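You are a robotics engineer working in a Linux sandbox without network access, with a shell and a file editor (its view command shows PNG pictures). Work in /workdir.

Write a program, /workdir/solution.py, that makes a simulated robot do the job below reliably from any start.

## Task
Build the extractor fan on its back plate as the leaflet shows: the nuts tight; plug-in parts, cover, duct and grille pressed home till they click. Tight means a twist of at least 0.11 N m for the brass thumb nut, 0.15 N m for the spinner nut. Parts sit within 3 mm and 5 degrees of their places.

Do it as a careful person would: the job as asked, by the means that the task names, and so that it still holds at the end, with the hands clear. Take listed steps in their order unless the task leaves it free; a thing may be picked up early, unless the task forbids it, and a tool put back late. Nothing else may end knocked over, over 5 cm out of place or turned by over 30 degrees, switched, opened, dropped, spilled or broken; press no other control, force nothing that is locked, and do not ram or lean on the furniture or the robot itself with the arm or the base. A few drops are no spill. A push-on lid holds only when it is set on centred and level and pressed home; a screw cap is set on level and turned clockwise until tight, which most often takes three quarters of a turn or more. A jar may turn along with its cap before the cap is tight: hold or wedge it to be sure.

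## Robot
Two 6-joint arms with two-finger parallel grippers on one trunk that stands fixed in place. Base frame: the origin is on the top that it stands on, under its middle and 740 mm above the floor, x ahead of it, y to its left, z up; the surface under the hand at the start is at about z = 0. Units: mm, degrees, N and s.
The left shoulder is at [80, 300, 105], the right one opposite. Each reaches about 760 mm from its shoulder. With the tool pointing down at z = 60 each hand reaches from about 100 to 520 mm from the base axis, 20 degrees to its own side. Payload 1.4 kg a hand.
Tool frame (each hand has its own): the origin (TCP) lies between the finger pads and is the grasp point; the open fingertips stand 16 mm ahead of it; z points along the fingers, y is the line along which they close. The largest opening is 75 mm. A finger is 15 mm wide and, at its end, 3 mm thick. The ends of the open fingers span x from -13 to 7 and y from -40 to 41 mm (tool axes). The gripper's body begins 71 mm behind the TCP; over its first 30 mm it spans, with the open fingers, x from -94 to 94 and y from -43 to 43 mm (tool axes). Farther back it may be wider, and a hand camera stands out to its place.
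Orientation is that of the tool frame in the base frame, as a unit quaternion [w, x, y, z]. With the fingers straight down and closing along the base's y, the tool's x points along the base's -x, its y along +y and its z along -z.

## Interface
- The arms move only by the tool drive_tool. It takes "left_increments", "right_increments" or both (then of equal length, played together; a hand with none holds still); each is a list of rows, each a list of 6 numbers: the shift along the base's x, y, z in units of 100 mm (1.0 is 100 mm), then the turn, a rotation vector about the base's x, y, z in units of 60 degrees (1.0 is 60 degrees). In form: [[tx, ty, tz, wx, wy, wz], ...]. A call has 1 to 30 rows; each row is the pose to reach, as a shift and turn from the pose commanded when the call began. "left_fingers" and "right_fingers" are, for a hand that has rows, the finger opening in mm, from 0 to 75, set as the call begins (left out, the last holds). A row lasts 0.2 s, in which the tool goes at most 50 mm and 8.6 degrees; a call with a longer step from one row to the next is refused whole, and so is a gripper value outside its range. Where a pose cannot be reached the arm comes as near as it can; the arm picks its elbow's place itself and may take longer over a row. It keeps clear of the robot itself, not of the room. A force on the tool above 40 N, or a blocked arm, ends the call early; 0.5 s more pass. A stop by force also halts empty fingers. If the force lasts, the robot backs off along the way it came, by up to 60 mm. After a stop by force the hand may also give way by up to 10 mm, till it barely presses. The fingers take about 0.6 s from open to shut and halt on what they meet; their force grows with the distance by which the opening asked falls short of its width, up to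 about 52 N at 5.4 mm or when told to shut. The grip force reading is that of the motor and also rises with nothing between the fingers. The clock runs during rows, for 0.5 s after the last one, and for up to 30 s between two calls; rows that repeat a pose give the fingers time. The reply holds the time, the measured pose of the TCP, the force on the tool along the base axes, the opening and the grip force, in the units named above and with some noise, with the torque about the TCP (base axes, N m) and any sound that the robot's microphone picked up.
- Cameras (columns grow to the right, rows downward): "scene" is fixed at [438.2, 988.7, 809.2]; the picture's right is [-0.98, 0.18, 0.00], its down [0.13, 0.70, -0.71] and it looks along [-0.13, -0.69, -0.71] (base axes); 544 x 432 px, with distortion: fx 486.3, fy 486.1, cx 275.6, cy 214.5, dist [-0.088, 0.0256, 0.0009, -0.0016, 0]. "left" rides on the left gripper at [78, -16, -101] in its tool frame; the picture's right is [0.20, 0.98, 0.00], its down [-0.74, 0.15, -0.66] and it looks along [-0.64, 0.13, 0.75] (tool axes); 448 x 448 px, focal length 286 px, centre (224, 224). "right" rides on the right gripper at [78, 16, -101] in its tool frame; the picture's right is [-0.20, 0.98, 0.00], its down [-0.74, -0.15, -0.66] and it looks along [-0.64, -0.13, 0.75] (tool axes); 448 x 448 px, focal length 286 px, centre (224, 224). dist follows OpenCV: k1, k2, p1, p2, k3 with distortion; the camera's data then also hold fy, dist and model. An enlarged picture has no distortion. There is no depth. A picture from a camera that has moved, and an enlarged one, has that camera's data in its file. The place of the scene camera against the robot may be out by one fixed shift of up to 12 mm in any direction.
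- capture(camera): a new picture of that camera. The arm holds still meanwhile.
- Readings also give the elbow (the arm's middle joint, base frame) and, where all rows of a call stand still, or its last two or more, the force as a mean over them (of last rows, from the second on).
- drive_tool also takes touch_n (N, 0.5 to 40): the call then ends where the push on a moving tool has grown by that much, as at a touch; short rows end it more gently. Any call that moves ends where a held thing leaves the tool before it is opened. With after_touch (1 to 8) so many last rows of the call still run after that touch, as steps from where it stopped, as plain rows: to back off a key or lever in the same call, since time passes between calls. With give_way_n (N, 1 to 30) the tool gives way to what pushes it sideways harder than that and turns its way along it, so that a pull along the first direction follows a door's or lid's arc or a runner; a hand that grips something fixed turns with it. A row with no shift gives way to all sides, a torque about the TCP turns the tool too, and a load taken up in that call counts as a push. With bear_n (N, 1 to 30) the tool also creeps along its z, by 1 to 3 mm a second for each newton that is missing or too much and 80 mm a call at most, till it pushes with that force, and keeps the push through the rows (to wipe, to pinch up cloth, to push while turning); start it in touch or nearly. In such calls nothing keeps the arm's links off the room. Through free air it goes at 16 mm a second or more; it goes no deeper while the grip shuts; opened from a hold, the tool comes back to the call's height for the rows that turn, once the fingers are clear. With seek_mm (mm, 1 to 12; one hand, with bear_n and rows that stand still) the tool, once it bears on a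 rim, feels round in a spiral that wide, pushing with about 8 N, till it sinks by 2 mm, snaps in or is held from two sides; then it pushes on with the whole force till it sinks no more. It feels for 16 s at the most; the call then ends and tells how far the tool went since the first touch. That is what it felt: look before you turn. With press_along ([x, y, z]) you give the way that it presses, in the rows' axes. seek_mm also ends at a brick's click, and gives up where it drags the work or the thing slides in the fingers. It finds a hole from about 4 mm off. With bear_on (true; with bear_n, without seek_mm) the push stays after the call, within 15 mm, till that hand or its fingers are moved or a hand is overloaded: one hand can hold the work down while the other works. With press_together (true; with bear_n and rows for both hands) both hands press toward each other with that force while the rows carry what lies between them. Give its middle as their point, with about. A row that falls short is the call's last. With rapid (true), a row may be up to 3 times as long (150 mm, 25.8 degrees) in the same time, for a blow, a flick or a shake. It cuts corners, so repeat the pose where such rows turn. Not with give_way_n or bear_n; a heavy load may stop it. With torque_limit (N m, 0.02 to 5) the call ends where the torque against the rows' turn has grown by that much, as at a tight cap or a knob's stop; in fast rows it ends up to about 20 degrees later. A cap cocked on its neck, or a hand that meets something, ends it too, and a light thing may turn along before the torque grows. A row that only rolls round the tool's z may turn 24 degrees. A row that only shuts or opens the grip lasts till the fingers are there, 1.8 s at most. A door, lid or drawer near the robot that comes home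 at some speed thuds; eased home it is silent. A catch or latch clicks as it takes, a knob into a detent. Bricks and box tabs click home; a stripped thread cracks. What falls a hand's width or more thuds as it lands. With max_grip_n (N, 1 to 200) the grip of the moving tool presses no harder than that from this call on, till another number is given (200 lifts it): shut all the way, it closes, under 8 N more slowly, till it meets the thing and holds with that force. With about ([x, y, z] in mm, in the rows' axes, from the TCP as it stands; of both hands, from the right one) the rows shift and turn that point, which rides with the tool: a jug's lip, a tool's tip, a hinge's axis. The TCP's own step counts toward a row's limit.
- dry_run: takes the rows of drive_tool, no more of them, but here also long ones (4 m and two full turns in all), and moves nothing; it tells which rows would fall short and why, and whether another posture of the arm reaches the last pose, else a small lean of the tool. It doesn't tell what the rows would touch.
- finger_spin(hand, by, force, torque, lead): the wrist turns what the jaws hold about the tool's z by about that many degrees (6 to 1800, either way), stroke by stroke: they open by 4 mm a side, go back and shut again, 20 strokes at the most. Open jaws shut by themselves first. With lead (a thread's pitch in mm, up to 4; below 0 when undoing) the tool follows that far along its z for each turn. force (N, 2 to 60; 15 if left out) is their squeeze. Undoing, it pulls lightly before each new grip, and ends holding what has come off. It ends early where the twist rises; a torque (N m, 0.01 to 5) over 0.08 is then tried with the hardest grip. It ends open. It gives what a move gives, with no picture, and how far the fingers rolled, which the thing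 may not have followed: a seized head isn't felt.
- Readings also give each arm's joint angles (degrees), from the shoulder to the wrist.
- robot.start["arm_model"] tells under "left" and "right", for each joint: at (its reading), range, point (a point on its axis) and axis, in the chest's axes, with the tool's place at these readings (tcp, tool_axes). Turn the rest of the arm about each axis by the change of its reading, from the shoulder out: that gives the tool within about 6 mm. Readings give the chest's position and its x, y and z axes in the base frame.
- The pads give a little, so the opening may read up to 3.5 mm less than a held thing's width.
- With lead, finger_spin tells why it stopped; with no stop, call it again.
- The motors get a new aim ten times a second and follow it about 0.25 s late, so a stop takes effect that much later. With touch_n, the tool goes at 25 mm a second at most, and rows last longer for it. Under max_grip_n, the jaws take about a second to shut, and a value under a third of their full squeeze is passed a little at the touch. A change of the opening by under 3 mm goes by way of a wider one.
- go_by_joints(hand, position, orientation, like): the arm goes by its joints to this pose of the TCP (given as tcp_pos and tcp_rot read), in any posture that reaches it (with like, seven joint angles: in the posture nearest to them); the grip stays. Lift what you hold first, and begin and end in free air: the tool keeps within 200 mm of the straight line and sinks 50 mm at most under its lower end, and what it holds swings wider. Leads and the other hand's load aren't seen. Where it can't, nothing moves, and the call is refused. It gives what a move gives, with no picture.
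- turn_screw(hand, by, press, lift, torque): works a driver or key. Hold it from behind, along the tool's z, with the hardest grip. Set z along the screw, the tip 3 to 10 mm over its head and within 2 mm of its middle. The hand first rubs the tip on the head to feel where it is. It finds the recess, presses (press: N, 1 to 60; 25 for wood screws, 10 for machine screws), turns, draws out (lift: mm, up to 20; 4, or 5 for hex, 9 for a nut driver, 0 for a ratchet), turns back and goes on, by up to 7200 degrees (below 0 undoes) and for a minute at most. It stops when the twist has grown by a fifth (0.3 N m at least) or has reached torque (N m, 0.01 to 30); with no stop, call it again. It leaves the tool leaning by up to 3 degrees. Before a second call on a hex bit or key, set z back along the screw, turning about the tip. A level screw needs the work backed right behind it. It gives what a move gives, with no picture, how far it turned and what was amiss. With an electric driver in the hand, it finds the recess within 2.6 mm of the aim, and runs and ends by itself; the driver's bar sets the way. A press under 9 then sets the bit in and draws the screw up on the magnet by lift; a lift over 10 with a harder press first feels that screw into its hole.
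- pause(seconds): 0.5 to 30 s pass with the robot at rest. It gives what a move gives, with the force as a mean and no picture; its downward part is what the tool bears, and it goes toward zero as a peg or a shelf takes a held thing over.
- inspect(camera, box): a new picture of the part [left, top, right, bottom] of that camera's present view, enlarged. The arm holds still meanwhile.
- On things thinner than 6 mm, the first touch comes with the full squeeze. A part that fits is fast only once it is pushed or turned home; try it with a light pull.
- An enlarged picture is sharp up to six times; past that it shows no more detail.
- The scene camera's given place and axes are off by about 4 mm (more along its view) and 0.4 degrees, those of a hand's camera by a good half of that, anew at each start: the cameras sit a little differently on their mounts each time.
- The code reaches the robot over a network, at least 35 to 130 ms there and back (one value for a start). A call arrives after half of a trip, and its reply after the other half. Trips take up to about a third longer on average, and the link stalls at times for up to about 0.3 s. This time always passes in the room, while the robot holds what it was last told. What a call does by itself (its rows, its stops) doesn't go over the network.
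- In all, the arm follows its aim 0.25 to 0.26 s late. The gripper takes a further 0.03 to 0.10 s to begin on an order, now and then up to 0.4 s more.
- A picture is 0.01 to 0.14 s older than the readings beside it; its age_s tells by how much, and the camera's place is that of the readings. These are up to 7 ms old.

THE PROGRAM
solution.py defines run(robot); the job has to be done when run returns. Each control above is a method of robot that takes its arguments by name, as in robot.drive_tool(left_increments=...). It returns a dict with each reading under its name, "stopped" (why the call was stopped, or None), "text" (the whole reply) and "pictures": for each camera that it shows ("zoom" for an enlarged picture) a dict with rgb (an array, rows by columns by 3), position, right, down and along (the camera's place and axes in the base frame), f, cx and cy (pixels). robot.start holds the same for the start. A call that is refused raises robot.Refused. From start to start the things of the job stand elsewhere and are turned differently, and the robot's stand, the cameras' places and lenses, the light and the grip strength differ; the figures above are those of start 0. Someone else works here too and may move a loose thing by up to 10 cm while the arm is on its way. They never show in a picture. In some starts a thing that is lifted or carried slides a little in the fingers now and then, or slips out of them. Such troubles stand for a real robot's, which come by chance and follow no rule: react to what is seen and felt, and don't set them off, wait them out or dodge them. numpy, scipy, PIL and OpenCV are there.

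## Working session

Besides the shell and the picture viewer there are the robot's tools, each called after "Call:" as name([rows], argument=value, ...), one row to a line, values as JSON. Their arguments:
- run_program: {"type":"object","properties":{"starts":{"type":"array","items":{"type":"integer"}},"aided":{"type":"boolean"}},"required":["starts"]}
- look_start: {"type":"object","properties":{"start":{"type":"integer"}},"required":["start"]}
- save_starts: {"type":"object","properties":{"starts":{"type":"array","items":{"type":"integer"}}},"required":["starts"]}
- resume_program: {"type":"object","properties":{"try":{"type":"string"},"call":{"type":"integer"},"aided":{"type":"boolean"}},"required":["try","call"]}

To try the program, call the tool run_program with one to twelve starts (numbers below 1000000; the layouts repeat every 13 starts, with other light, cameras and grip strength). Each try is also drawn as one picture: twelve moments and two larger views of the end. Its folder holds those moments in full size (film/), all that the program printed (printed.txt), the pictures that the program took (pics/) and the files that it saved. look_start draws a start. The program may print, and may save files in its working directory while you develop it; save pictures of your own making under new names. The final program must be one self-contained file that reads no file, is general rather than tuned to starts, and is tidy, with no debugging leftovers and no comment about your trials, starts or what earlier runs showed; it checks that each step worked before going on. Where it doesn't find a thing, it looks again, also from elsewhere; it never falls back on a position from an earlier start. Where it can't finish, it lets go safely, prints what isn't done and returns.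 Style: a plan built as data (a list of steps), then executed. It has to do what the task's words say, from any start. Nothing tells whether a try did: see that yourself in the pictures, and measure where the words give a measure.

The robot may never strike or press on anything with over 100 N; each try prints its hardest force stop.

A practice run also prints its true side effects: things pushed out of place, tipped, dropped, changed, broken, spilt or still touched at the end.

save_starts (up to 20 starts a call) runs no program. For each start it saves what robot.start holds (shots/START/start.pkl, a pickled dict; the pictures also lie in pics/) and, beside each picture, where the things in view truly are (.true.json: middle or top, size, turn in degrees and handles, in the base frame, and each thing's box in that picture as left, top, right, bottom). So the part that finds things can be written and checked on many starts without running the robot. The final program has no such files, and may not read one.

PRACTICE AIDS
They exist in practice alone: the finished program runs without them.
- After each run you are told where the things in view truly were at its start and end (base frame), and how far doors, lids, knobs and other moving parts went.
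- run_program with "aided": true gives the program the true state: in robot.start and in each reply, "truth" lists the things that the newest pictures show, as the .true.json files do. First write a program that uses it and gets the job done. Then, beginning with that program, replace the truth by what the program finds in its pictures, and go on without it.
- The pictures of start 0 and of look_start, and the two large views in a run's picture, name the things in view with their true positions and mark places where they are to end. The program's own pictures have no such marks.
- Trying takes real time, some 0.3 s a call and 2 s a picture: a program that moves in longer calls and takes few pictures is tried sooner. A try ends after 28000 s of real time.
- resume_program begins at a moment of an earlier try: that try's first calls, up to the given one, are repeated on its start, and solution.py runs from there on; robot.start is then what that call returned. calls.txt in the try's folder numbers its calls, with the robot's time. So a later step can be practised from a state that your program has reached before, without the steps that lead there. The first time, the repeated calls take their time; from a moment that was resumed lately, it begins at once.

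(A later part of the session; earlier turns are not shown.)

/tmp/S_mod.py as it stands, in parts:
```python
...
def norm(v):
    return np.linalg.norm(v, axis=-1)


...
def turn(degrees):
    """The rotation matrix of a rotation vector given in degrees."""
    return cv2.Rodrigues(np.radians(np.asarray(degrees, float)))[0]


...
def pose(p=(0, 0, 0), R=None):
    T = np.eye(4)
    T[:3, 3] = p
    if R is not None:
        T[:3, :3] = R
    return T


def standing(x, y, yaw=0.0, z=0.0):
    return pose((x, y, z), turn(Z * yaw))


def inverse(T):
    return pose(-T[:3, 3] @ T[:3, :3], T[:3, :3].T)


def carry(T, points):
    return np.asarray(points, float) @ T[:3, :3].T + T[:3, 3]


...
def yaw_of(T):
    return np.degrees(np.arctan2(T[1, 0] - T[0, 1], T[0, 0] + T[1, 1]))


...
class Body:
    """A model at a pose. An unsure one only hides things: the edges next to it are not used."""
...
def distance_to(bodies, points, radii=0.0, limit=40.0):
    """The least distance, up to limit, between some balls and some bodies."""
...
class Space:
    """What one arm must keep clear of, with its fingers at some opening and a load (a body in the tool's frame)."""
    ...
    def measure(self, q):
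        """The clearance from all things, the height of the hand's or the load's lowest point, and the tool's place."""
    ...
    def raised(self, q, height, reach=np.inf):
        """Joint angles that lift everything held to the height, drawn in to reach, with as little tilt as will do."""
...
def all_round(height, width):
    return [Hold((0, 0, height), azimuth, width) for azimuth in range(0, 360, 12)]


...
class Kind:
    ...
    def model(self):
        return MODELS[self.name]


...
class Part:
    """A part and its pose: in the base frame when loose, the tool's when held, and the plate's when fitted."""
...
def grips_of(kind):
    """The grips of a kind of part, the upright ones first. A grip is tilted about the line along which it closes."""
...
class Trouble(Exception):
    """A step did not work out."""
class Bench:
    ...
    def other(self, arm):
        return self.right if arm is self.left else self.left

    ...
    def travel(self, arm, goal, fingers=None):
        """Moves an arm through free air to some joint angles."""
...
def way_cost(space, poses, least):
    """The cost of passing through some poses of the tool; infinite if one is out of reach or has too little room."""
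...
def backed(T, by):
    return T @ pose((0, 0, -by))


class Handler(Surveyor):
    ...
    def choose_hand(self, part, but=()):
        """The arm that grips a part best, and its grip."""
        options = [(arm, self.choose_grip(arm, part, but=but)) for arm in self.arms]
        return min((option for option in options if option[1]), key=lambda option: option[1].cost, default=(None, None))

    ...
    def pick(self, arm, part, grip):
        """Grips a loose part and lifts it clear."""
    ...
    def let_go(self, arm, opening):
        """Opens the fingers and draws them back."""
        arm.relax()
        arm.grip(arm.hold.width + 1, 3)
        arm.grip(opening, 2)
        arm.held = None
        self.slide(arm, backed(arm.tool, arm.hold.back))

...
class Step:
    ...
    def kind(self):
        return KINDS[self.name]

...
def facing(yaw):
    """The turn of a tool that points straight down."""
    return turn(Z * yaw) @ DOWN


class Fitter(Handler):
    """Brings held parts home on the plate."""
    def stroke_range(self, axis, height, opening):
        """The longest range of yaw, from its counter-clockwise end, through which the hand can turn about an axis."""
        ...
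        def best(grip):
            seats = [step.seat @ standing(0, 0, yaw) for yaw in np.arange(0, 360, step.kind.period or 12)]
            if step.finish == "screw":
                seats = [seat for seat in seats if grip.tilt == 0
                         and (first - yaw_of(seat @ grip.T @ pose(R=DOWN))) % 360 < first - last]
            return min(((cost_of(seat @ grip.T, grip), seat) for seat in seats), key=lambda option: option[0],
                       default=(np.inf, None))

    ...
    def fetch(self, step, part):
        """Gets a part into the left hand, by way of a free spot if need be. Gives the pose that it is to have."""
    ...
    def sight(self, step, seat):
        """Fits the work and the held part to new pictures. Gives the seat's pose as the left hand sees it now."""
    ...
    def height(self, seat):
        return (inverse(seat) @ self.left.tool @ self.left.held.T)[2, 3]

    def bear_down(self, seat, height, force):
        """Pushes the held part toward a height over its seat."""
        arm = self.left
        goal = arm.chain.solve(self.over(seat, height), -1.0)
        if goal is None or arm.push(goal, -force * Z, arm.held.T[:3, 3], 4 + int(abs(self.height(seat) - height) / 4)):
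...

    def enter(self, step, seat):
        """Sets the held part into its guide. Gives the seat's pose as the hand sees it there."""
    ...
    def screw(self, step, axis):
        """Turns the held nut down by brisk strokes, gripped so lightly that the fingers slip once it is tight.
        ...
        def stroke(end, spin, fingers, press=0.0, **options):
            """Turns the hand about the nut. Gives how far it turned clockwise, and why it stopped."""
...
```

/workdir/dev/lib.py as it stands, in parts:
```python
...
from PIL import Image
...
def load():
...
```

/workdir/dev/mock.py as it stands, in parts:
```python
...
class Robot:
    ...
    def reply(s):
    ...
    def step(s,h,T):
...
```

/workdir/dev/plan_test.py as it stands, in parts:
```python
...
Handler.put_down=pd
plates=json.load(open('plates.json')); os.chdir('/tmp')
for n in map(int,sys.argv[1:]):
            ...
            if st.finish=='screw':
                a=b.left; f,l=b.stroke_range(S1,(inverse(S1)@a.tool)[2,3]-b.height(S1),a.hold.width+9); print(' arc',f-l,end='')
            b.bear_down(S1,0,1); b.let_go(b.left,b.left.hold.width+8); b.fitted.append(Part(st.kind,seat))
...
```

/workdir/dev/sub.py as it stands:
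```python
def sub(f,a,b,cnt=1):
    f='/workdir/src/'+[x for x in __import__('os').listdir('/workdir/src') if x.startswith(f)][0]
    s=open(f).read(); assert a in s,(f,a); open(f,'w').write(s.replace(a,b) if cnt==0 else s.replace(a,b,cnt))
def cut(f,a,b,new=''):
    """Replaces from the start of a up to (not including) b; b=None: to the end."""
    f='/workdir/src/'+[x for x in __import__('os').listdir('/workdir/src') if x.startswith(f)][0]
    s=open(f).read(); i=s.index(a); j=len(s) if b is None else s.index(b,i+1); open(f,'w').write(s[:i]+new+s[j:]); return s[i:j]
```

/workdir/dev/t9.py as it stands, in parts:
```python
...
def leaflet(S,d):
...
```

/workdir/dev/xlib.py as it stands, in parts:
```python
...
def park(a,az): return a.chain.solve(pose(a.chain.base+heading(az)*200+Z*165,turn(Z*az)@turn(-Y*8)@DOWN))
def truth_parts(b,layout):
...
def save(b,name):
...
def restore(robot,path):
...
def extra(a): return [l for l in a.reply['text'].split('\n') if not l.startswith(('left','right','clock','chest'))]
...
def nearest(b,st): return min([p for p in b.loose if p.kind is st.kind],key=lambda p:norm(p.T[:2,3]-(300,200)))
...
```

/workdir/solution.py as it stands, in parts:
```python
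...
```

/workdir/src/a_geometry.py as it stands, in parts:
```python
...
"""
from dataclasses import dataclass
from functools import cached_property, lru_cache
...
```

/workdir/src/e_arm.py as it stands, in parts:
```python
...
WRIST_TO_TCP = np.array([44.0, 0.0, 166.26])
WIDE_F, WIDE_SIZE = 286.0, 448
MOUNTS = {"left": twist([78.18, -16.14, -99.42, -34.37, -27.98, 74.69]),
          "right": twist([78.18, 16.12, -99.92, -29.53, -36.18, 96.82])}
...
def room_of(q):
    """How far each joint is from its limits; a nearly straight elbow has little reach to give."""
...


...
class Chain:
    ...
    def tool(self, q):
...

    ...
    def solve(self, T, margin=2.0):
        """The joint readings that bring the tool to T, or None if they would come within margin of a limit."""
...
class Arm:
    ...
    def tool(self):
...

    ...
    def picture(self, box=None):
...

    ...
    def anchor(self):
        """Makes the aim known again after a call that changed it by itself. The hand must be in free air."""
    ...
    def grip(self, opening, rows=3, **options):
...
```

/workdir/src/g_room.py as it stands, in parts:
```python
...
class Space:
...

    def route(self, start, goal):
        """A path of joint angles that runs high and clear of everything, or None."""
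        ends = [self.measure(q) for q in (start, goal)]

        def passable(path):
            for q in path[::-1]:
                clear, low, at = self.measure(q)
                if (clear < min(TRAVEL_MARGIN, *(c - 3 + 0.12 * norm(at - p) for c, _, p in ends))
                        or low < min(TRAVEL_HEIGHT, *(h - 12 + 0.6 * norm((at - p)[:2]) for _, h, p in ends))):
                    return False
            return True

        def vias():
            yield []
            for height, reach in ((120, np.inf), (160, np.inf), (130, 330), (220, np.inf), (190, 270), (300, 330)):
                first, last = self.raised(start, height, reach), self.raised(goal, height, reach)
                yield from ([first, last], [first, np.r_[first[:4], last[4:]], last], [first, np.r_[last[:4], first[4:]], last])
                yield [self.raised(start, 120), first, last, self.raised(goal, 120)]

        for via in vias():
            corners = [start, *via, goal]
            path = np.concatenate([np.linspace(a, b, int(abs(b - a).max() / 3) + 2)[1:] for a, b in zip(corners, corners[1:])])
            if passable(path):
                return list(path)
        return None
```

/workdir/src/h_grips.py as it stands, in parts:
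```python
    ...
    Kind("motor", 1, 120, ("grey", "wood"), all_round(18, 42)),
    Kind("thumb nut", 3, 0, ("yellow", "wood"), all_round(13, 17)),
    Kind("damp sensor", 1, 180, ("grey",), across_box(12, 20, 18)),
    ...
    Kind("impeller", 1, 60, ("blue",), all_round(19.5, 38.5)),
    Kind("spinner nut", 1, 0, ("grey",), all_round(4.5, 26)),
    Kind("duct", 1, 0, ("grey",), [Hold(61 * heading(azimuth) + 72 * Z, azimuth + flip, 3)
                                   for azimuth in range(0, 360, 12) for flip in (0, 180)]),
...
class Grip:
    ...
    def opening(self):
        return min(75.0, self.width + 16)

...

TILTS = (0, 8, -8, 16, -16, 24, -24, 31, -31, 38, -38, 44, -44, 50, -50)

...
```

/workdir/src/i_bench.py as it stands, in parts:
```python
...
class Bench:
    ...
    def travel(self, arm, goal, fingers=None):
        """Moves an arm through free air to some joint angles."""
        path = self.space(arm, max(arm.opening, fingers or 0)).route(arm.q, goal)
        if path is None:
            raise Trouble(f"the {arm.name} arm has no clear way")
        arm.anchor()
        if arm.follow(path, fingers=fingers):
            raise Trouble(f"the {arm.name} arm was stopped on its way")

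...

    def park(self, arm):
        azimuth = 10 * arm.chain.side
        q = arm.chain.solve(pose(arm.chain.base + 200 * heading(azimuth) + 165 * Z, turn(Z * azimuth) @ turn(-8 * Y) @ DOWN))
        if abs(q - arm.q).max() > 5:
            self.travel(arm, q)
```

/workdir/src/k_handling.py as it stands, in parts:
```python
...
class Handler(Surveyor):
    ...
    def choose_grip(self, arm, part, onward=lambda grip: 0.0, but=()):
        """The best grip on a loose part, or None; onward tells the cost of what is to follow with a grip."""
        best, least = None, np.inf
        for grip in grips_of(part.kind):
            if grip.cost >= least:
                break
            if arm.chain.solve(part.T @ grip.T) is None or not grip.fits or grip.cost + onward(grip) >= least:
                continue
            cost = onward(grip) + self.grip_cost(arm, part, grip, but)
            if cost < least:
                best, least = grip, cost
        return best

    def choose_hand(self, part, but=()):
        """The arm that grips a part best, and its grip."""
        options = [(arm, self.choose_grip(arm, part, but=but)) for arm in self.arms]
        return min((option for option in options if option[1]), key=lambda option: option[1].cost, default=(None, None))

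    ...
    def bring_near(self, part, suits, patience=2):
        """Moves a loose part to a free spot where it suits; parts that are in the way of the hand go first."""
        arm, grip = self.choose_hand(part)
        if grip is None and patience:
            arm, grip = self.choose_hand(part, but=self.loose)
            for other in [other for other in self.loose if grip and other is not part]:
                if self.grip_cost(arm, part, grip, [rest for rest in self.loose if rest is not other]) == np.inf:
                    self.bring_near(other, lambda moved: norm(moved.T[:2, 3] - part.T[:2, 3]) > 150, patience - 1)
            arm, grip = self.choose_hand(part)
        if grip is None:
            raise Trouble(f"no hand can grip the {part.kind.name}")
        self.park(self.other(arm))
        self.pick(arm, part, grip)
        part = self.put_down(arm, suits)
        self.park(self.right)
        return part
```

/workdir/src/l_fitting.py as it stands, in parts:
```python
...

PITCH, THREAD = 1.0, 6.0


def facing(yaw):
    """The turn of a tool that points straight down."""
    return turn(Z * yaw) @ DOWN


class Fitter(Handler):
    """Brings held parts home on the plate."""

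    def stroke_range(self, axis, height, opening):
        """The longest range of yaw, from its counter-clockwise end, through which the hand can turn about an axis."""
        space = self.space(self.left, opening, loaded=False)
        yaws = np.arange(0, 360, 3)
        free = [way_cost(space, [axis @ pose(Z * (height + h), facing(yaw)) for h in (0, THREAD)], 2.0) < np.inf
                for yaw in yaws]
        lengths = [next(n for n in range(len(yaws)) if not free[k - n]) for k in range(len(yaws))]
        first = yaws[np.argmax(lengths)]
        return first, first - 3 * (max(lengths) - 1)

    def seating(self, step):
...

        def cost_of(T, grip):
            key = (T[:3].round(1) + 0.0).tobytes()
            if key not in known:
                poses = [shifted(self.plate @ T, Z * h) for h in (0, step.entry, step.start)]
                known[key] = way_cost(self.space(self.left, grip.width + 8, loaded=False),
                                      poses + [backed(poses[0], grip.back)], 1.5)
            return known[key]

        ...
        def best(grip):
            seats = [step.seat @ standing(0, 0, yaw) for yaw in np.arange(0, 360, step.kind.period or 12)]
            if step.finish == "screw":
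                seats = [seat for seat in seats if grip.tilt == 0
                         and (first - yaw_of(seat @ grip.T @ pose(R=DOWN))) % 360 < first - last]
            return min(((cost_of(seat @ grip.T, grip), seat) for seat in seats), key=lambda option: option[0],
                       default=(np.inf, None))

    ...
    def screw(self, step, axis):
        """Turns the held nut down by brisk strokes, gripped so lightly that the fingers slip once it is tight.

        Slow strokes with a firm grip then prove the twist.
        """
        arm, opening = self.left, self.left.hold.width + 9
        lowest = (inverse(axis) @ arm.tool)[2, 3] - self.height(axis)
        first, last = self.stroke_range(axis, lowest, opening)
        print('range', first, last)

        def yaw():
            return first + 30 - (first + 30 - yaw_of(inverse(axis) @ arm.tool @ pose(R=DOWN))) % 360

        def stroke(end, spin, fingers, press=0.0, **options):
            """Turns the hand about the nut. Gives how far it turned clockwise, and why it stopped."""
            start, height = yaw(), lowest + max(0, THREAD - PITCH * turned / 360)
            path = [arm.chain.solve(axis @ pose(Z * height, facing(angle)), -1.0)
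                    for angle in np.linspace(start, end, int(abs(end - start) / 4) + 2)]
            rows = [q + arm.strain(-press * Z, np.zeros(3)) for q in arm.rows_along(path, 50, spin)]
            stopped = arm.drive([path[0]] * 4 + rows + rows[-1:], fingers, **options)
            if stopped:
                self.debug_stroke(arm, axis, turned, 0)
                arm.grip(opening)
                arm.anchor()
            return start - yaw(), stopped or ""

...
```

```bash
cd /workdir/dev; python - <<'E'
from sub import *
sub('h_','TILTS = (0, 8, -8, 16, -16,','TILTS = (0, 8, -8, 15, -15,')
sub('h_','all_round(13, 17)','all_round(11.5, 17)')
sub('h_','all_round(4.5, 26)','all_round(3, 26)')
cut('l_','PITCH, THREAD = 1.0, 6.0','class Fitter','''PITCH, THREAD = 1.0, 6.0
SCREW_TILT = -15  # A hand that leans so has its wrist over the nut, and turns it with the wrist alone.


def screw_yaw(T):
    """The turn about the vertical of a tool that leans as it does for screwing."""
    return yaw_of(T @ pose(R=turn(Y * SCREW_TILT) @ DOWN).T)


''')
cut('l_','    def stroke_range','        def cost_of','''    def stroke_range(self, axis, grip):
        """The longest range of yaw, from its counter-clockwise end, through which a grip can turn a nut."""
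        space = self.space(self.left, grip.width + 9, loaded=False)
        yaws = np.arange(0, 360, 4)
        free = [way_cost(space, [axis @ standing(0, 0, yaw - screw_yaw(grip.T), h) @ grip.T for h in (0, THREAD)], 2.5) < np.inf
                for yaw in yaws]
        lengths = [next(n for n in range(len(yaws)) if not free[k - n]) for k in range(len(yaws))]
        first = yaws[np.argmax(lengths)]
        return first, first - 4 * (max(lengths) - 1)

    def seating(self, step):
        """A function that gives, for a grip, the least cost of fitting the part with it and the part's pose for that."""
        known = {}
        if step.finish == "screw":
            leaning = next(grip for grip in grips_of(step.kind) if grip.tilt == SCREW_TILT)
            first, last = self.stroke_range(self.plate @ step.seat, leaning)

''')
sub('l_','''if grip.tilt == 0
                         and (first - yaw_of(seat @ grip.T @ pose(R=DOWN))) % 360 < first - last]''','''
                         if grip.tilt == SCREW_TILT and (first - screw_yaw(seat @ grip.T)) % 360 < first - last]''')
sub('l_','for seat in seats \n','for seat in seats\n')
cut('l_','        arm, opening = self.left, self.left.hold.width + 9','        def stroke(end','''        arm, grip = self.left, self.left.hold
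        opening, (first, last) = grip.width + 9, self.stroke_range(axis, grip)
        print('range', first, last)

        def yaw():
            return first + 30 - (first + 30 - screw_yaw(inverse(axis) @ arm.tool)) % 360

''')
sub('l_','''start, height = yaw(), lowest + max(0, THREAD - PITCH * turned / 360)
            path = [arm.chain.solve(axis @ pose(Z * height, facing(angle)), -1.0)''','''start, height = yaw(), max(0, THREAD - PITCH * turned / 360)
            path = [arm.chain.solve(axis @ standing(0, 0, angle - screw_yaw(grip.T), height) @ grip.T, -1.0)''')
s=open('plan_test.py').read()
s=s.replace("f,l=b.stroke_range(S1,(inverse(S1)@a.tool)[2,3]-b.height(S1),a.hold.width+9)","f,l=b.stroke_range(S1,a.hold)")
s=s.replace("plates=json","""_route=Space.route
def route(s,a,c):
    p=_route(s,a,c)
    if p is None:
        print('\\n  route',a.round(),c.round(),[np.hstack(s.measure(q)).round() for q in(a,c)]); r=s.arm.robot; s.arm.robot=None; rep=s.arm.reply; s.arm.reply=None; pickle.dump((s,a,c),open('/tmp/route%d.pkl'%n,'wb')); s.arm.robot=r; s.arm.reply=rep
    return p
Space.route=route
plates=json""")
open('plan_test.py','w').write(s)
E
(python plan_test.py 4 0 1 2 3 5 6 > /tmp/p1.txt 2>&1 & python plan_test.py 7 8 9 10 11 12 > /tmp/p2.txt 2>&1; wait); cat /tmp/p1.txt /tmp/p2.txt
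```

```text
== 4 grommet t-8 grommet t0 grommet t0 motor t0 thumb nut t-15 arc 224 thumb nut t-15 arc 108 [r thumb nut t0] thumb nut t-15 arc 140 [r cover t0] [r damp sensor t-38] damp sensor t0 timer t-15 capacitor t0 cover t0 impeller t-15 [r spinner nut t0] spinner nut t-15 arc 224 duct t-15 grille t-8 | sim 640 real 27
== 0 grommet t-8 grommet t0 grommet t-31 motor t0 thumb nut t-15 arc 216 thumb nut t-15 arc 148 [l thumb nut t-24] thumb nut t-15 arc 96 damp sensor t0 timer t0 capacitor t0 [r cover t0] cover t0 impeller t-15 spinner nut t-15 arc 196 [l duct t-38] duct t-24 grille t-15 | sim 589 real 25
== 1 grommet t-8 grommet t0 motor t0 [l thumb nut t8] thumb nut t-15 arc 224 thumb nut t-15 arc 128 [l thumb nut t8] thumb nut t-15 arc 124 damp sensor t0 timer t0 [r capacitor t0] capacitor t0
  !! cover Trouble('no hand can grip the cover') ['fetch', 'bring_near']
 impeller t-8 spinner nut t-15 arc 224 duct t-15 grille t-8 | sim 541 real 23
== 2 grommet t-8 grommet t-15 [l grommet t-38] grommet t0 motor t0 thumb nut t-15 arc 220 thumb nut t-15 arc 144 thumb nut t-15 arc 104 damp sensor t0 timer t0 cover t-31 impeller t-15 spinner nut t-15 arc 192 duct t-24 grille t-15 | sim 480 real 18
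== 3 grommet t-8 grommet t0 grommet t0 motor t0 thumb nut t-15 arc 188
  !! thumb nut Trouble('no hand can grip the thumb nut') ['fetch', 'bring_near']
 [l thumb nut t-38] thumb nut t-15 arc 104 timer t0
  route [41. 43. 58. 81. 90. -3.] [90. 38. 69. 75. 89. 60.] [array([ 12.,  59., 362.,  36.,  76.]), array([  16.,   47.,   13., -109.,   63.])]

  !! capacitor Trouble('the left arm has no clear way') ['fetch', 'pick', 'travel']
 cover t-8 [r impeller t0] impeller t-15 [r spinner nut t-15] spinner nut t-15 arc 176 duct t-31 grille t-15 | sim 496 real 22
== 5 grommet t-8 grommet t0 grommet t0 motor t-15
  route [ 27.  16.  92.  60.  78. -44.] [16. 47. 54. 63. 89.  2.] [array([ 20.,  74., 377., 131.,  92.]), array([ 22.,  37., 526., 161.,  54.])]

  !! thumb nut Trouble('the left arm has no clear way') ['fetch', 'pick', 'travel']

  route [ 27.  16.  92.  60.  78. -44.] [ 71.  15. 102.  47.  87.  -5.] [array([ 20.,  74., 377., 131.,  92.]), array([ 22.,  37., 175., -39.,  54.])]

  !! thumb nut Trouble('the left arm has no clear way') ['fetch', 'pick', 'travel']

  route [ 27.  16.  92.  60.  78. -44.] [ 80.  12. 105.  46.  87.  -7.] [array([ 20.,  74., 377., 131.,  92.]), array([ 23.,  37., 121., -42.,  54.])]

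  !! thumb nut Trouble('the left arm has no clear way') ['fetch', 'pick', 'travel']

  route [ 27.  16.  92.  60.  78. -44.] [-11. -11. 105.  78.  89.  -1.] [array([ 20.,  74., 377., 131.,  92.]), array([ 40., 146., 259., 331., 163.])]

  !! damp sensor Trouble('the left arm has no clear way') ['fetch', 'bring_near', 'park', 'travel']

  route [ 27.  16.  92.  60.  78. -44.] [ 64.  22.  91.  65.  88. -70.] [array([ 20.,  74., 377., 131.,  92.]), array([ 23.,  45., 253.,  -6.,  61.])]

  !! timer Trouble('the left arm has no clear way') ['fetch', 'pick', 'travel']

  route [ 27.  16.  92.  60.  78. -44.] [67. 51. 44. 59. 88. -2.] [array([ 20.,  74., 377., 131.,  92.]), array([  24.,   47.,  267., -198.,   65.])]

  !! capacitor Trouble('the left arm has no clear way') ['fetch', 'pick', 'travel']

  route [ 27.  16.  92.  60.  78. -44.] [-11. -11. 105.  78.  89.  -1.] [array([ 20.,  74., 377., 131.,  92.]), array([ 40., 146., 259., 331., 163.])]

  !! cover Trouble('the left arm has no clear way') ['fetch', 'bring_near', 'park', 'travel']

  route [ 27.  16.  92.  60.  78. -44.] [-11. -11. 105.  78.  89.  -1.] [array([ 20.,  74., 377., 131.,  92.]), array([ 40., 146., 259., 331., 163.])]

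  !! impeller Trouble('the left arm has no clear way') ['fetch', 'bring_near', 'park', 'travel']
 spinner nut t-15 arc 220 duct t-15 grille t-8 | sim 239 real 23
== 6 grommet t-8 grommet t0 grommet t0 motor t-15
  route [ 15.  10. 100.  61. 100.  49.] [ 15. -23. 138.  52.  95.  22.] [array([ 20.,  75., 374., 209.,  92.]), array([ 22.,  37., 234., 248.,  54.])]

  !! thumb nut Trouble('the left arm has no clear way') ['fetch', 'pick', 'travel']

  route [ 15.  10. 100.  61. 100.  49.] [ 49. -10. 129.  46.  90.   5.] [array([ 20.,  75., 374., 209.,  92.]), array([ 23.,  37., 215., 114.,  54.])]

  !! thumb nut Trouble('the left arm has no clear way') ['fetch', 'pick', 'travel']

  route [ 15.  10. 100.  61. 100.  49.] [-0. 42. 61. 62. 92.  8.] [array([ 20.,  75., 374., 209.,  92.]), array([ 18.,  37., 530., 294.,  54.])]

  !! thumb nut Trouble('the left arm has no clear way') ['fetch', 'pick', 'travel']

  route [ 15.  10. 100.  61. 100.  49.] [61. 29. 82. 68. 88. -5.] [array([ 20.,  75., 374., 209.,  92.]), array([ 22.,  41., 233., -16.,  57.])]

  !! damp sensor Trouble('the left arm has no clear way') ['fetch', 'pick', 'travel']

  route [ 15.  10. 100.  61. 100.  49.] [ 10.  41.  64.  76.  89. 108.] [array([ 20.,  75., 374., 209.,  92.]), array([ 23.,  45., 504., 171.,  61.])]

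  !! timer Trouble('the left arm has no clear way') ['fetch', 'pick', 'travel']

  route [ 15.  10. 100.  61. 100.  49.] [67. 46. 53. 56. 87. -5.] [array([ 20.,  75., 374., 209.,  92.]), array([  24.,   47.,  261., -185.,   65.])]

  !! capacitor Trouble('the left arm has no clear way') ['fetch', 'pick', 'travel']
 [l cover t-50] cover t0 impeller t-24 spinner nut t-15 arc 220 duct t-15 grille t-8 | sim 340 real 22
== 7 grommet t-8 grommet t0 grommet t0 motor t-31 thumb nut t-15 arc 192 thumb nut t-15 arc 136 thumb nut t-15 arc 108 [r damp sensor t0] damp sensor t0 timer t0 capacitor t0 cover t-8 impeller t-24 spinner nut t-15 arc 176 [l duct t-38] duct t-24 grille t-15 | sim 570 real 25
== 8 grommet t-8 grommet t0 grommet t0 motor t-24 thumb nut t-15 arc 224 [r thumb nut t0] thumb nut t-15 arc 108 thumb nut t-15 arc 140 damp sensor t-15 capacitor t-15 [r cover t0] cover t0 impeller t-8 spinner nut t-15 arc 224 duct t-15 grille t-8 | sim 545 real 24
== 9 grommet t-15 grommet t0 grommet t0 motor t0 thumb nut t-15 arc 148 thumb nut t-15 arc 140 thumb nut t-15 arc 104 damp sensor t0 timer t0 capacitor t0 cover t-8 impeller t-24 spinner nut t-15 arc 152
  !! duct Trouble('no hand can grip the duct') ['fetch', 'bring_near']
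 grille t-15 | sim 471 real 18
== 10 grommet t-15 grommet t0 [l grommet t-38] grommet t0 motor t0 thumb nut t-15 arc 168 [l thumb nut t-24] thumb nut t-15 arc 148 [l thumb nut t-38] thumb nut t-15 arc 96 damp sensor t-8 timer t-24 capacitor t0 [r cover t0] cover t-8 impeller t-24 spinner nut t-15 arc 160 [l duct t-44] duct t-24 grille t-15 | sim 647 real 25
== 11 grommet t-8 grommet t0 grommet t8 motor t-15
  route [ 16.   6. 104.  56.  94.  16.] [ 36. -30. 141.  56.  98.  34.] [array([ 21.,  75., 374., 215.,  93.]), array([ 22.,  37., 196., 209.,  54.])]

  !! thumb nut Trouble('the left arm has no clear way') ['fetch', 'pick', 'travel']

  route [ 16.   6. 104.  56.  94.  16.] [ 52. -42. 146.  65.  99.  38.] [array([ 21.,  75., 374., 215.,  93.]), array([ 12.,  37., 139., 213.,  54.])]

  !! thumb nut Trouble('the left arm has no clear way') ['fetch', 'pick', 'travel']

  route [ 16.   6. 104.  56.  94.  16.] [ 60.  -5. 124.  46.  90.   3.] [array([ 21.,  75., 374., 215.,  93.]), array([ 22.,  37., 201.,  74.,  54.])]

  !! thumb nut Trouble('the left arm has no clear way') ['fetch', 'pick', 'travel']

  route [ 16.   6. 104.  56.  94.  16.] [ 79.  16. 101.  63.  89.   8.] [array([ 21.,  75., 374., 215.,  93.]), array([ 22.,  41., 120.,   9.,  57.])]

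  !! damp sensor Trouble('the left arm has no clear way') ['fetch', 'pick', 'travel']

  route [ 16.   6. 104.  56.  94.  16.] [69. 32. 77. 71. 89.  9.] [array([ 21.,  75., 374., 215.,  93.]), array([ 19.,  45., 199., -46.,  61.])]

  !! timer Trouble('the left arm has no clear way') ['fetch', 'pick', 'travel']

  route [ 16.   6. 104.  56.  94.  16.] [ 72.  37.  68.  74.  89. -82.] [array([ 21.,  75., 374., 215.,  93.]), array([ 21.,  47., 246., -92.,  63.])]

  !! capacitor Trouble('the left arm has no clear way') ['fetch', 'pick', 'travel']

  route [ 16.   6. 104.  56.  94.  16.] [-10. -12. 105.  80.  90.   1.] [array([ 21.,  75., 374., 215.,  93.]), array([ 40., 149., 271., 334., 166.])]

  !! cover Trouble('the left arm has no clear way') ['fetch', 'bring_near', 'park', 'travel']
 impeller t-15 [r spinner nut t0] spinner nut t-15 arc 224 duct t-15 grille t-8 | sim 303 real 25
== 12 grommet t-8 grommet t0 motor t0 thumb nut t-15 arc 216 thumb nut t-15 arc 148 thumb nut t-15 arc 96 damp sensor t0 timer t0 capacitor t-15 cover t-24 impeller t-15 spinner nut t-15 arc 208 [l duct t-50] duct t-15 grille t-31 | sim 495 real 20
```

```bash
cd /workdir/dev; cat > t25.py <<'E'
from xlib import *
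import mock
plates=json.load(open('plates.json'))
S.TILTS=S.TILTS+(-56,-62,-68)
for n,name,at in ((3,'thumb nut',(590,-5)),(9,'duct',(712,193)),(12,'duct',(718,274)),(10,'thumb nut',(616,53)),(10,'grommet',(644,101)),(2,'grommet',(684,339))):
    r=mock.Robot(n,plates[str(n%13)]); b=Fitter(r); b.plate=standing(*plates[str(n%13)]); truth_parts(b,n)
    b.right.q=park(b.right,-10);b.left.q=park(b.left,10)
    p=min(b.loose,key=lambda p:norm(p.T[:2,3]-at)); print(n,name,'leaflet',b.leaflet[:2,3],yaw_of(b.leaflet),'dist',distance_to([Body(LEAFLET,b.leaflet)],carry(p.T,p.kind.model.cloud),limit=200))
    for a in b.arms:
        rows=[]
        for g in grips_of(p.kind):
            qs=[a.chain.solve(backed(p.T@g.T,g.back*s),0.) for s in (0,.5,1)]
            if all(q is not None for q in qs) and g.fits:
                sp=b.space(a,g.opening,but=b.loose); c=min(sp.measure(q)[0] for q in qs); m=min(room_of(q).min() for q in qs)
                rows.append((min(c,m*1.5),g.tilt,round(yaw_of((p.T@g.T)@pose(R=DOWN))),round(c,1),round(m,1)))
        print('   ',a.name,[r[1:] for r in sorted(rows)[::-1][:6]])
E
python t25.py | sed 's/np.float64//g'
```

```text
3 thumb nut leaflet [ 587. -204.] -131.0 dist 23.76114397014132
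    left [(-38, -16, (16.1), (5.1)), (-44, 8, (9.3), (4.6)), (-38, -52, (12.6), (4.1)), (-44, -4, (5.4), (7.1)), (-44, -16, (5.4), (8.3)), (-50, 8, (5.2), (7.4))]
    right [(-44, 32, (15.3), (9.2)), (-44, 44, (15.2), (8.8)), (-44, 56, (13.8), (7.5)), (-38, 32, (15.3), (6.3)), (-38, 20, (15.3), (6.1)), (-38, 44, (15.3), (5.7))]
9 duct leaflet [ 620. -186.] -137.0 dist 102.7621477864776
    left [(-50, -29, 40.0, (5.2)), (-50, 19, 40.0, (5.1)), (-50, 7, 40.0, (5.0)), (-50, -41, 40.0, (4.9)), (-50, -17, 40.0, (4.1)), (-50, 31, 40.0, (3.5))]
    right []
12 duct leaflet [600. -76.] -134.0 dist 75.82794367333852
    left [(-50, -24, 40.0, (5.6)), (-50, 24, 40.0, (5.5)), (-50, 12, 40.0, (5.2)), (-50, -36, 40.0, (5.0)), (-50, -12, 40.0, (4.7)), (-50, 36, 40.0, (4.3))]
    right []
10 thumb nut leaflet [ 685. -112.] -138.0 dist 63.860872966202834
    left [(-38, -9, (16.1), (5.4)), (-38, -45, (9.6), (4.8)), (-44, 15, (5.9), (4.8)), (-38, 3, (17.2), (3.8)), (-44, 3, (5.3), (7.3)), (-50, 27, (6.2), (3.3))]
    right [(-50, 51, (6.2), (5.0)), (-50, 39, (6.2), (6.2)), (-50, 63, (6.2), (1.9)), (-44, 27, (5.4), (1.4)), (-44, 39, (21.2), (1.3)), (-50, 27, (0.8), (6.2))]
10 grommet leaflet [ 685. -112.] -138.0 dist 81.23516640936151
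    left [(-38, -27, (7.1), (5.0)), (-38, -39, (7.1), (3.9)), (-44, -51, (4.2), (5.6)), (-44, 21, (4.2), (3.4)), (-38, 9, (9.1), (2.3)), (-44, -63, (12.2), (1.1))]
    right [(-56, 45, (-18.0), (0.4)), (-56, 33, (-18.0), (1.6)), (-62, 9, (-33.3), (2.0)), (-62, 57, (-33.3), (3.1)), (-62, 21, (-33.3), (4.9)), (-62, 45, (-33.3), (5.3))]
2 grommet leaflet [ 597. -116.] -131.0 dist 200
    left [(-44, 3, (12.2), (7.6)), (-44, 15, (12.2), (7.2)), (-44, -9, (12.2), (7.1)), (-44, 27, (12.2), (6.0)), (-44, -21, (12.2), (5.8)), (-38, 3, (26.8), (3.8))]
    right []
```

```bash
cd /workdir/dev; python - <<'E'
from sub import *
sub('h_','all_round(11.5, 17)','all_round(13, 17)')
sub('h_','44, -44, 50, -50)','44, -44, 50, -50, -56, -62)')
sub('h_','return min(75.0, self.width + 16)','return np.clip(self.width + 16, 32, 75)')
sub('h_','+ 72 * Z','+ 74 * Z')
cut('g_','    def route(self',None,'''    def detours(self, start, goal):
        """Corners through which a path may run, the plainest first."""
        def drawn_back(q):
            further = self.arm.chain.solve(self.arm.chain.tool(q) @ pose(-45 * Z))
            return [q] if further is None else [q, further]

        yield []
        for height, reach in ((120, np.inf), (160, np.inf), (130, 330), (220, np.inf), (190, 270), (300, 330)):
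            for leave, come in product(drawn_back(start), drawn_back(goal)):
                first, last = self.raised(leave, height, reach), self.raised(come, height, reach)
                for middle in ([], [np.r_[first[:4], last[4:]]], [np.r_[last[:4], first[4:]]]):
                    yield [leave, first, *middle, last, come]
                yield [leave, self.raised(leave, 120), first, last, self.raised(come, 120), come]

    def route(self, start, goal):
        """A path of joint angles that runs high and clear of everything, with less margin if need be; or None."""
        ends, known = [self.measure(q) for q in (start, goal)], {}

        def leeway(q):
            """The share of the wanted clearance that a posture has; less is wanted near the two ends."""
            key = q.round(2).tobytes()
            if key not in known:
                clear, low, at = self.measure(q)
                wanted = min(TRAVEL_MARGIN, *(c - 3 + 0.12 * norm(at - p) for c, _, p in ends))
                high = min(TRAVEL_HEIGHT, *(h - 12 + 0.6 * norm((at - p)[:2]) for _, h, p in ends))
                known[key] = (low >= high) * (1.0 if clear >= wanted else clear / max(wanted, 3))
            return known[key]

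        for share in (1.0, 0.7, 0.45):
            for via in self.detours(start, goal):
                corners = [start, *via, goal]
                path = [q for a, b in zip(corners, corners[1:]) if a is not b
                        for q in np.linspace(a, b, int(abs(b - a).max() / 3) + 2)[1:]]
                if all(leeway(q) >= share for q in path[::4] + path):
                    return path or [goal]
        return None
''')
sub('k_','''        arm, grip = self.choose_hand(part)
        if grip is None and patience:''','''        self.park(self.left)
        arm, grip = self.choose_hand(part)
        if grip is None and patience:''')
sub('k_','''        self.park(self.other(arm))
        self.pick(arm, part, grip)''','''        self.park(self.other(arm))
        self.pick(arm, part, grip)''')
E
(python plan_test.py 4 0 1 2 3 5 6 > /tmp/p1.txt 2>&1 & python plan_test.py 7 8 9 10 11 12 > /tmp/p2.txt 2>&1; wait); cat /tmp/p1.txt /tmp/p2.txt | sed 's/thumb nut/TN/g; s/grommet/G/g'
```

```text
== 4 G t-8 G t0 G t0 motor t0 TN t-15 arc 224 TN t-15 arc 224 [r TN t0] TN t-15 arc 224 [r cover t0] [r damp sensor t-38] damp sensor t0 timer t-15 capacitor t0 cover t0 impeller t-15 [r spinner nut t0] spinner nut t-15 arc 224 duct t-15 grille t-8 | sim 639 real 24
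== 0 G t-8 G t0 G t-31 motor t0 TN t-15 arc 224 TN t-15 arc 224 [l TN t-24] TN t-15 arc 224 damp sensor t0 timer t0 capacitor t0 [r cover t0] cover t0 impeller t-15 spinner nut t-15 arc 196 [l duct t-38] duct t-24 grille t-15 | sim 596 real 23
== 1 G t-8 G t0 motor t0 [l TN t8] TN t-15 arc 224 TN t-15 arc 224 [l TN t8] TN t-15 arc 224 damp sensor t0 timer t0 [r capacitor t0] capacitor t0
  !! cover Trouble('no hand can grip the cover') ['fetch', 'bring_near']
 impeller t-8 spinner nut t-15 arc 224 duct t-15 grille t-8 | sim 547 real 22
== 2 G t-8 G t-15 [l G t-38] G t0 motor t0 TN t-15 arc 224 TN t-15 arc 224 TN t-15 arc 224 damp sensor t0 timer t0 cover t-31 impeller t-15 spinner nut t-15 arc 192 duct t-24 grille t-15 | sim 483 real 20
== 3 G t-8 G t0 G t0 motor t0 TN t-15 arc 188 TN t-15 arc 224 [l TN t-38] TN t-15 arc 224 timer t0 capacitor t0
  route [90. 38. 68. 75. 89. 60.] [  46.   37.   70.   74.   90. -106.] [array([  32.,   32.,   13., -109.,   63.]), array([ 12.,  36., 390.,   8.,  67.])]

  !! capacitor Trouble('the left arm has no clear way') ['enter', 'travel']
 cover t-8 [r impeller t0] impeller t-15 [r spinner nut t-15] spinner nut t-15 arc 176 duct t-31 grille t-15 | sim 554 real 24
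== 5 G t-8 G t0 G t0 motor t-15 TN t-15 arc 224 TN t-15 arc 220 TN t-15 arc 224 [r damp sensor t0] damp sensor t0 timer t0 capacitor t-24 [r cover t-44] cover t-8 [r impeller t0] impeller t-8 spinner nut t-15 arc 220 duct t-15 grille t-8 | sim 621 real 25
== 6 G t-8 G t0 G t0 motor t-15 TN t-15 arc 224 TN t-15 arc 224 TN t-15 arc 224 damp sensor t0 timer t0 capacitor t-24 [l cover t-50] cover t0 impeller t-24 spinner nut t-15 arc 220 duct t-15 grille t-8 | sim 540 real 21
== 7 G t-8 G t0 G t0 motor t-31 TN t-15 arc 192 TN t-15 arc 220 TN t-15 arc 224 [r damp sensor t0] damp sensor t0 timer t0 capacitor t0 cover t-8 impeller t-24 spinner nut t-15 arc 176 [l duct t-38] duct t-24 grille t-15 | sim 573 real 21
== 8 G t-8 G t0 G t0 motor t-24 TN t-15 arc 224 [r TN t0] TN t-15 arc 224 TN t-15 arc 224 damp sensor t-15 capacitor t-15 [r cover t0] cover t0 impeller t-8 spinner nut t-15 arc 224 duct t-15 grille t-8 | sim 542 real 21
== 9 G t-15 G t0 G t0 motor t0 TN t-15 arc 148 TN t-15 arc 224 TN t-15 arc 224 damp sensor t0 timer t0 capacitor t0 cover t-8 impeller t-24 spinner nut t-15 arc 152 [l duct t-56] duct t-24 grille t-15 | sim 541 real 20
== 10 G t-15 G t0 [l G t-38] G t0 motor t0 TN t-15 arc 160 [l TN t-24] TN t-15 arc 224 [l TN t-38] TN t-15 arc 224 damp sensor t-8 timer t-24 capacitor t0 [r cover t0] cover t-8 impeller t-24 spinner nut t-15 arc 160 [l duct t-44] duct t-24 grille t-15 | sim 666 real 26
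== 11 G t-8 G t0 G t8 motor t-15 TN t-15 arc 224 TN t-15 arc 224 TN t-15 arc 224 damp sensor t0 timer t0 capacitor t0 [r cover t-15] cover t0 impeller t-15 [r spinner nut t0] spinner nut t-15 arc 224 duct t-15 grille t-8 | sim 578 real 28
== 12 G t-8 G t0 motor t0 TN t-15 arc 224 TN t-15 arc 224 TN t-15 arc 220 damp sensor t0 timer t0 capacitor t-15 cover t-24 impeller t-15 spinner nut t-15 arc 208 [l duct t-50] duct t-24 grille t-31 | sim 494 real 24
```

```bash
cd /workdir/dev; cat > t26.py <<'E'
from xlib import *
s,a,c=pickle.load(open('/tmp/route3.pkl','rb'))
for via in list(s.detours(a,c))[1::4][:14]:
    corners=[a,*via,c]; path=[q for p,r in zip(corners,corners[1:]) if p is not r for q in np.linspace(p,r,int(abs(r-p).max()/3)+2)[1:]]
    m=[s.measure(q) for q in path]; k=np.argmin([x[0] for x in m]); print(round(m[k][0],1),m[k][2].round(),path[k].round(),[s.measure(v)[2].round() for v in via[1:-1]])
E
python t26.py
```

```text
-15.3 [ 62. -99. 149.] [84. 27. 65. 78. 89. 39.] [array([  13., -109.,  152.]), array([390.,   8., 152.])]
-15.3 [ 62. -99. 149.] [85. 27. 65. 78. 89. 39.] [array([  13., -109.,  152.]), array([390.,   8., 152.])]
-15.2 [ 62. -99. 149.] [84. 27. 65. 78. 89. 39.] [array([  13., -110.,  152.]), array([390.,   8., 152.])]
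-15.3 [ 62. -99. 149.] [84. 27. 65. 78. 89. 39.] [array([  13., -110.,  152.]), array([390.,   8., 152.])]
-19.7 [  48. -102.  189.] [86. 23. 63. 78. 89. 45.] [array([  13., -109.,  192.]), array([390.,   8., 192.])]
-19.7 [  48. -102.  189.] [86. 23. 63. 78. 89. 45.] [array([  13., -109.,  192.]), array([390.,   8., 192.])]
-19.5 [  48. -102.  189.] [86. 23. 63. 78. 89. 45.] [array([  13., -110.,  192.]), array([390.,   8., 192.])]
-19.5 [  48. -102.  189.] [86. 23. 63. 78. 89. 45.] [array([  13., -110.,  192.]), array([390.,   8., 192.])]
-29.3 [ 15. -30. 147.] [90. 15. 83. 79. 89. 60.] [array([ 16.,  -7., 162.]), array([326.,  77., 161.])]
-29.3 [ 15. -30. 147.] [90. 15. 83. 79. 89. 60.] [array([ 16.,  -7., 162.]), array([326.,  76., 161.])]
-30.2 [ 15. -28. 157.] [90. 14. 81. 81. 89. 60.] [array([ 16.,  -7., 162.]), array([326.,  77., 161.])]
-30.2 [ 15. -28. 157.] [90. 14. 81. 81. 89. 60.] [array([ 16.,  -7., 162.]), array([326.,  76., 161.])]
-20.9 [  34. -106.  249.] [87. 22. 51. 84. 89. 51.] [array([  13., -109.,  252.]), array([390.,   8., 252.])]
-21.0 [  34. -106.  249.] [87. 22. 51. 84. 89. 51.] [array([  13., -109.,  252.]), array([390.,   8., 252.])]
```

```bash
cd /workdir/dev; python - <<'E'
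from sub import *
cut('i_','    def park(self',None,'''    def park(self, arm):
        if abs(PARKED - arm.q).max() > 5:
            self.travel(arm, PARKED)
''')
sub('i_','''        path = self.space(arm, max(arm.opening, fingers or 0)).route(arm.q, goal)
        if path is None:
            raise Trouble(f"the {arm.name} arm has no clear way")
''','''        space = self.space(arm, max(arm.opening, fingers or 0))
        path = space.route(arm.q, goal)
        if path is None:
            legs = space.route(arm.q, PARKED), space.route(PARKED, goal)
            if None in legs:
                raise Trouble(f"the {arm.name} arm has no clear way")
            path = legs[0] + legs[1]
''')
sub('e_','WIDE_F, WIDE_SIZE = 286.0, 448\n','PARKED = np.array([-10.0, -12, 105, 80, 90, 0])\nWIDE_F, WIDE_SIZE = 286.0, 448\n')
sub('k_','''                best, least = grip, cost
        return best
''','''                best, least = grip, cost
        if best:
            space = replace(self.space(arm, best.opening, but=[part, *but]), load=Body(part.kind.model, inverse(best.T)))
            if space.route(arm.chain.solve(backed(part.T @ best.T, best.back)), PARKED) is None:
                return None
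        return best
''')
sub('a_','from dataclasses import dataclass','from dataclasses import dataclass, replace')
E
python plan_test.py 3 | tail -4
cat > /workdir/solution.py <<'E'
import sys; sys.path.insert(0,'/workdir/dev')
from xlib import *
def run(robot):
    b=restore(robot,'/workdir/runs/023_start4/snug.state'); L,R=b.arms; st=PLAN[4]; L.aim_known=False; L.anchor()
    b.let_go(L,27); b.fitted.append(Part(st.kind,st.seat))
    for n,st in list(enumerate(PLAN))[5:11]:
        seat=b.fetch(st,nearest(b,st)); print(st.name,'clock',L.reply['clock'],'w',L.opening); save(b,f'held{n}')
        S1=b.enter(st,seat)
        if st.finish=='screw': b.screw(st,S1); b.debug_stroke(L,S1,0,0)
        else:
            for f in (5,8,11,14,18,22,26):
                b.bear_down(S1,0,f); ex=extra(L); S1=b.sight(st,S1); b.debug('f%d'%f,S1)
                if ex: break
        b.let_go(L,L.hold.width+9); b.fitted.append(Part(st.kind,seat)); save(b,f'done{n}'); L.picture()
E
```

```text
  route [90. 38. 69. 75. 89. 60.] [-10. -12. 105.  80.  90.   0.] [array([  31.,   32.,   13., -109.,   63.]), array([ 40., 137., 255., 332., 169.])]

  route [90. 38. 69. 75. 89. 60.] [-10. -12. 105.  80.  90.   0.] [array([  31.,   32.,   13., -109.,   63.]), array([ 40., 137., 255., 332., 169.])]
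 [r capacitor t0] capacitor t0 cover t-8 [r impeller t0] impeller t-15 [r spinner nut t-15] spinner nut t-15 arc 176 duct t-31 grille t-15 | sim 625 real 28
```

Call:
resume_program(try="023_start4", call=292, aided=true)

```text
start 4: the program crashed; ended at 1125 s after 189 calls; force stops 0; side effects: none; picture: runs/028_start4/film.png
truly, at the start (base frame, mm): motor grommet middle [271.0, 340.0, 5.0], turned 106.0 degrees; motor grommet middle [439.0, 341.0, 5.0], turned 10.0 degrees; motor grommet middle [379.0, 416.0, 5.0], turned 18.0 degrees; fan motor middle [120.0, -8.0, 39.0], turned 154.0 degrees; impeller middle [459.0, -1.0, 15.0], turned 180.0 degrees; brass thumb nut middle [278.0, -38.0, 11.0], turned 77.0 degrees; brass thumb nut middle [280.0, -176.0, 11.0], turned 101.0 degrees; brass thumb nut middle [101.0, 134.0, 11.0], turned -10.0 degrees; spinner nut middle [345.0, -160.0, 10.0], turned 105.0 degrees; motor capacitor middle [280.0, 68.0, 16.0], turned 81.0 degrees; timer module middle [517.0, 86.0, 15.0], turned -21.0 degrees; damp sensor middle [633.0, -142.0, 13.0], turned -95.0 degrees; wiring cover middle [452.0, -134.0, 21.0], turned -93.0 degrees; fan duct middle [488.0, 490.0, 46.0], turned -9.0 degrees; fan grille middle [219.0, 571.0, 12.0], turned 62.0 degrees; fan leaflet middle [711.0, 186.0, 133.0], turned -89.0 degrees
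truly, at the end (base frame, mm): motor grommet middle [423.0, 220.0, 23.0], turned 90.0 degrees; motor grommet middle [358.0, 258.0, 23.0], turned -50.0 degrees; motor grommet middle [358.0, 182.0, 23.0], turned 126.0 degrees; fan motor middle [390.0, 220.0, 59.0], turned -90.0 degrees; impeller middle [459.0, -1.0, 15.0], turned 180.0 degrees; brass thumb nut middle [358.0, 258.0, 42.0], turned 66.0 degrees; brass thumb nut middle [358.0, 182.0, 42.0], turned 146.0 degrees; brass thumb nut middle [424.0, 220.0, 42.0], turned 15.0 degrees; motor capacitor middle [280.0, 68.0, 16.0], turned 81.0 degrees; timer module middle [517.0, 86.0, 15.0], turned -21.0 degrees; damp sensor middle [633.0, -142.0, 13.0], turned -95.0 degrees; wiring cover middle [437.0, -214.0, 21.0], turned -89.0 degrees; fan duct middle [488.0, 490.0, 46.0], turned -9.0 degrees; fan grille middle [219.0, 571.0, 12.0], turned 62.0 degrees; fan leaflet middle [711.0, 186.0, 133.0], turned -89.0 degrees
859.6
thumb nut clock 916.3 w 15.1
saved held6 at clock 916.3
 4   921s start    m 0.91 0.71 hand [ 5.33  0.12 30.57] rel [ 1.37 -0.27 21.87] lean [-0.1  0.6] yaw 0.0 F [0.9, -0.1, 0.1]
 5   935s lowered  m 0.91 0.71 hand [ 5.6   0.05 30.24] rel [ 1.23 -0.6   7.6 ] lean [-0.7  0.3] yaw 0.2 F [-1.6, 0.5, 0.4]
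 6   938s pushed   m 0.91 0.68 hand [ 5.26  0.13 30.37] rel [ 1.18 -0.23  6.63] lean [0.3 0.1] yaw 0.0 F [2.2, -0.9, 9.8]
range 276 56
  stroke 945s 106 [-0.8 -3.  36.9] (48.0, 71.0) tw 0.00 Mz 0.12 24.1
  stroke 960s 325 [-1.5 -4.1 33.2] (47.0, -150.0) tw 0.00 Mz 0.07 22.5
  stroke 975s 545 [-1.2 -3.6 32.6] (46.0, -14.0) tw 0.00 Mz 0.06 21.8
  stroke 991s 764 [-1.2 -3.4 32.2] (46.0, 121.0) tw 0.00 Mz 0.05 21.2
  stroke 1006s 984 [-1.4 -3.9 31.3] (45.0, -103.0) tw 0.00 Mz 0.09 21.7
  stroke 1021s 1203 [-1.  -3.4 30.7] (45.0, 34.0) tw 0.00 Mz 0.08 21.8
  stroke 1036s 1423 [-0.9 -3.3 30. ] (44.0, 172.0) tw 0.00 Mz 0.05 22.2
  stroke 1052s 1642 [-1.  -3.4 29.1] (43.0, -49.0) tw 0.00 Mz 0.06 21.1
  stroke 1067s 1862 [-1.1 -3.4 29.3] (43.0, 92.0) tw 0.00 Mz 0.06 21.4
  stroke 1082s 2081 [-1.1 -3.3 28.8] (42.0, -126.0) tw 0.00 Mz 0.05 20.7
  stroke 1096s 2250 [-0.6  0.5 28.4] (42.0, 150.0) tw 0.00 Mz 0.15 26.6
  stroke 1107s 2250 [ 0.4  4.3 27.9] (42.0, 146.0) tw 0.00 Mz -0.05 57.5 stopped in row 16 (left hand): the torque grew by the amount asked; the commanded pose is now the measured one
  stroke 1110s 0 [ 0.2  4.4 27.8] (42.0, 146.0) tw 0.00 Mz 0.0 0.1
saved done6 at clock 1115.4
Traceback (most recent call last):
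  File "solution.py", line 7, in run
    seat=b.fetch(st,nearest(b,st)); print(st.name,'clock',L.reply['clock'],'w',L.opening); save(b,f'held{n}')
  File "/tmp/S_mod.py", line 1490, in fetch
    part = self.bring_near(part, direct)
  File "/tmp/S_mod.py", line 1395, in bring_near
    self.bring_near(other, lambda moved: norm(moved.T[:2, 3] - part.T[:2, 3]) > 150, patience - 1)
    ~~~~~~~~~~~~~~~^^^^^^^^^^^^^^^^^^^^^^^^^^^^^^^^^^^^^^^^^^^^^^^^^^^^^^^^^^^^^^^^^^^^^^^^^^^^^^^
  File "/tmp/S_mod.py", line 1400, in bring_near
    self.pick(arm, part, grip)
    ~~~~~~~~~^^^^^^^^^^^^^^^^^
  File "/tmp/S_mod.py", line 1336, in pick
    raise Trouble(f"the {part.kind.name} is not where it was")
S_mod.Trouble: the cover is not where it was
```

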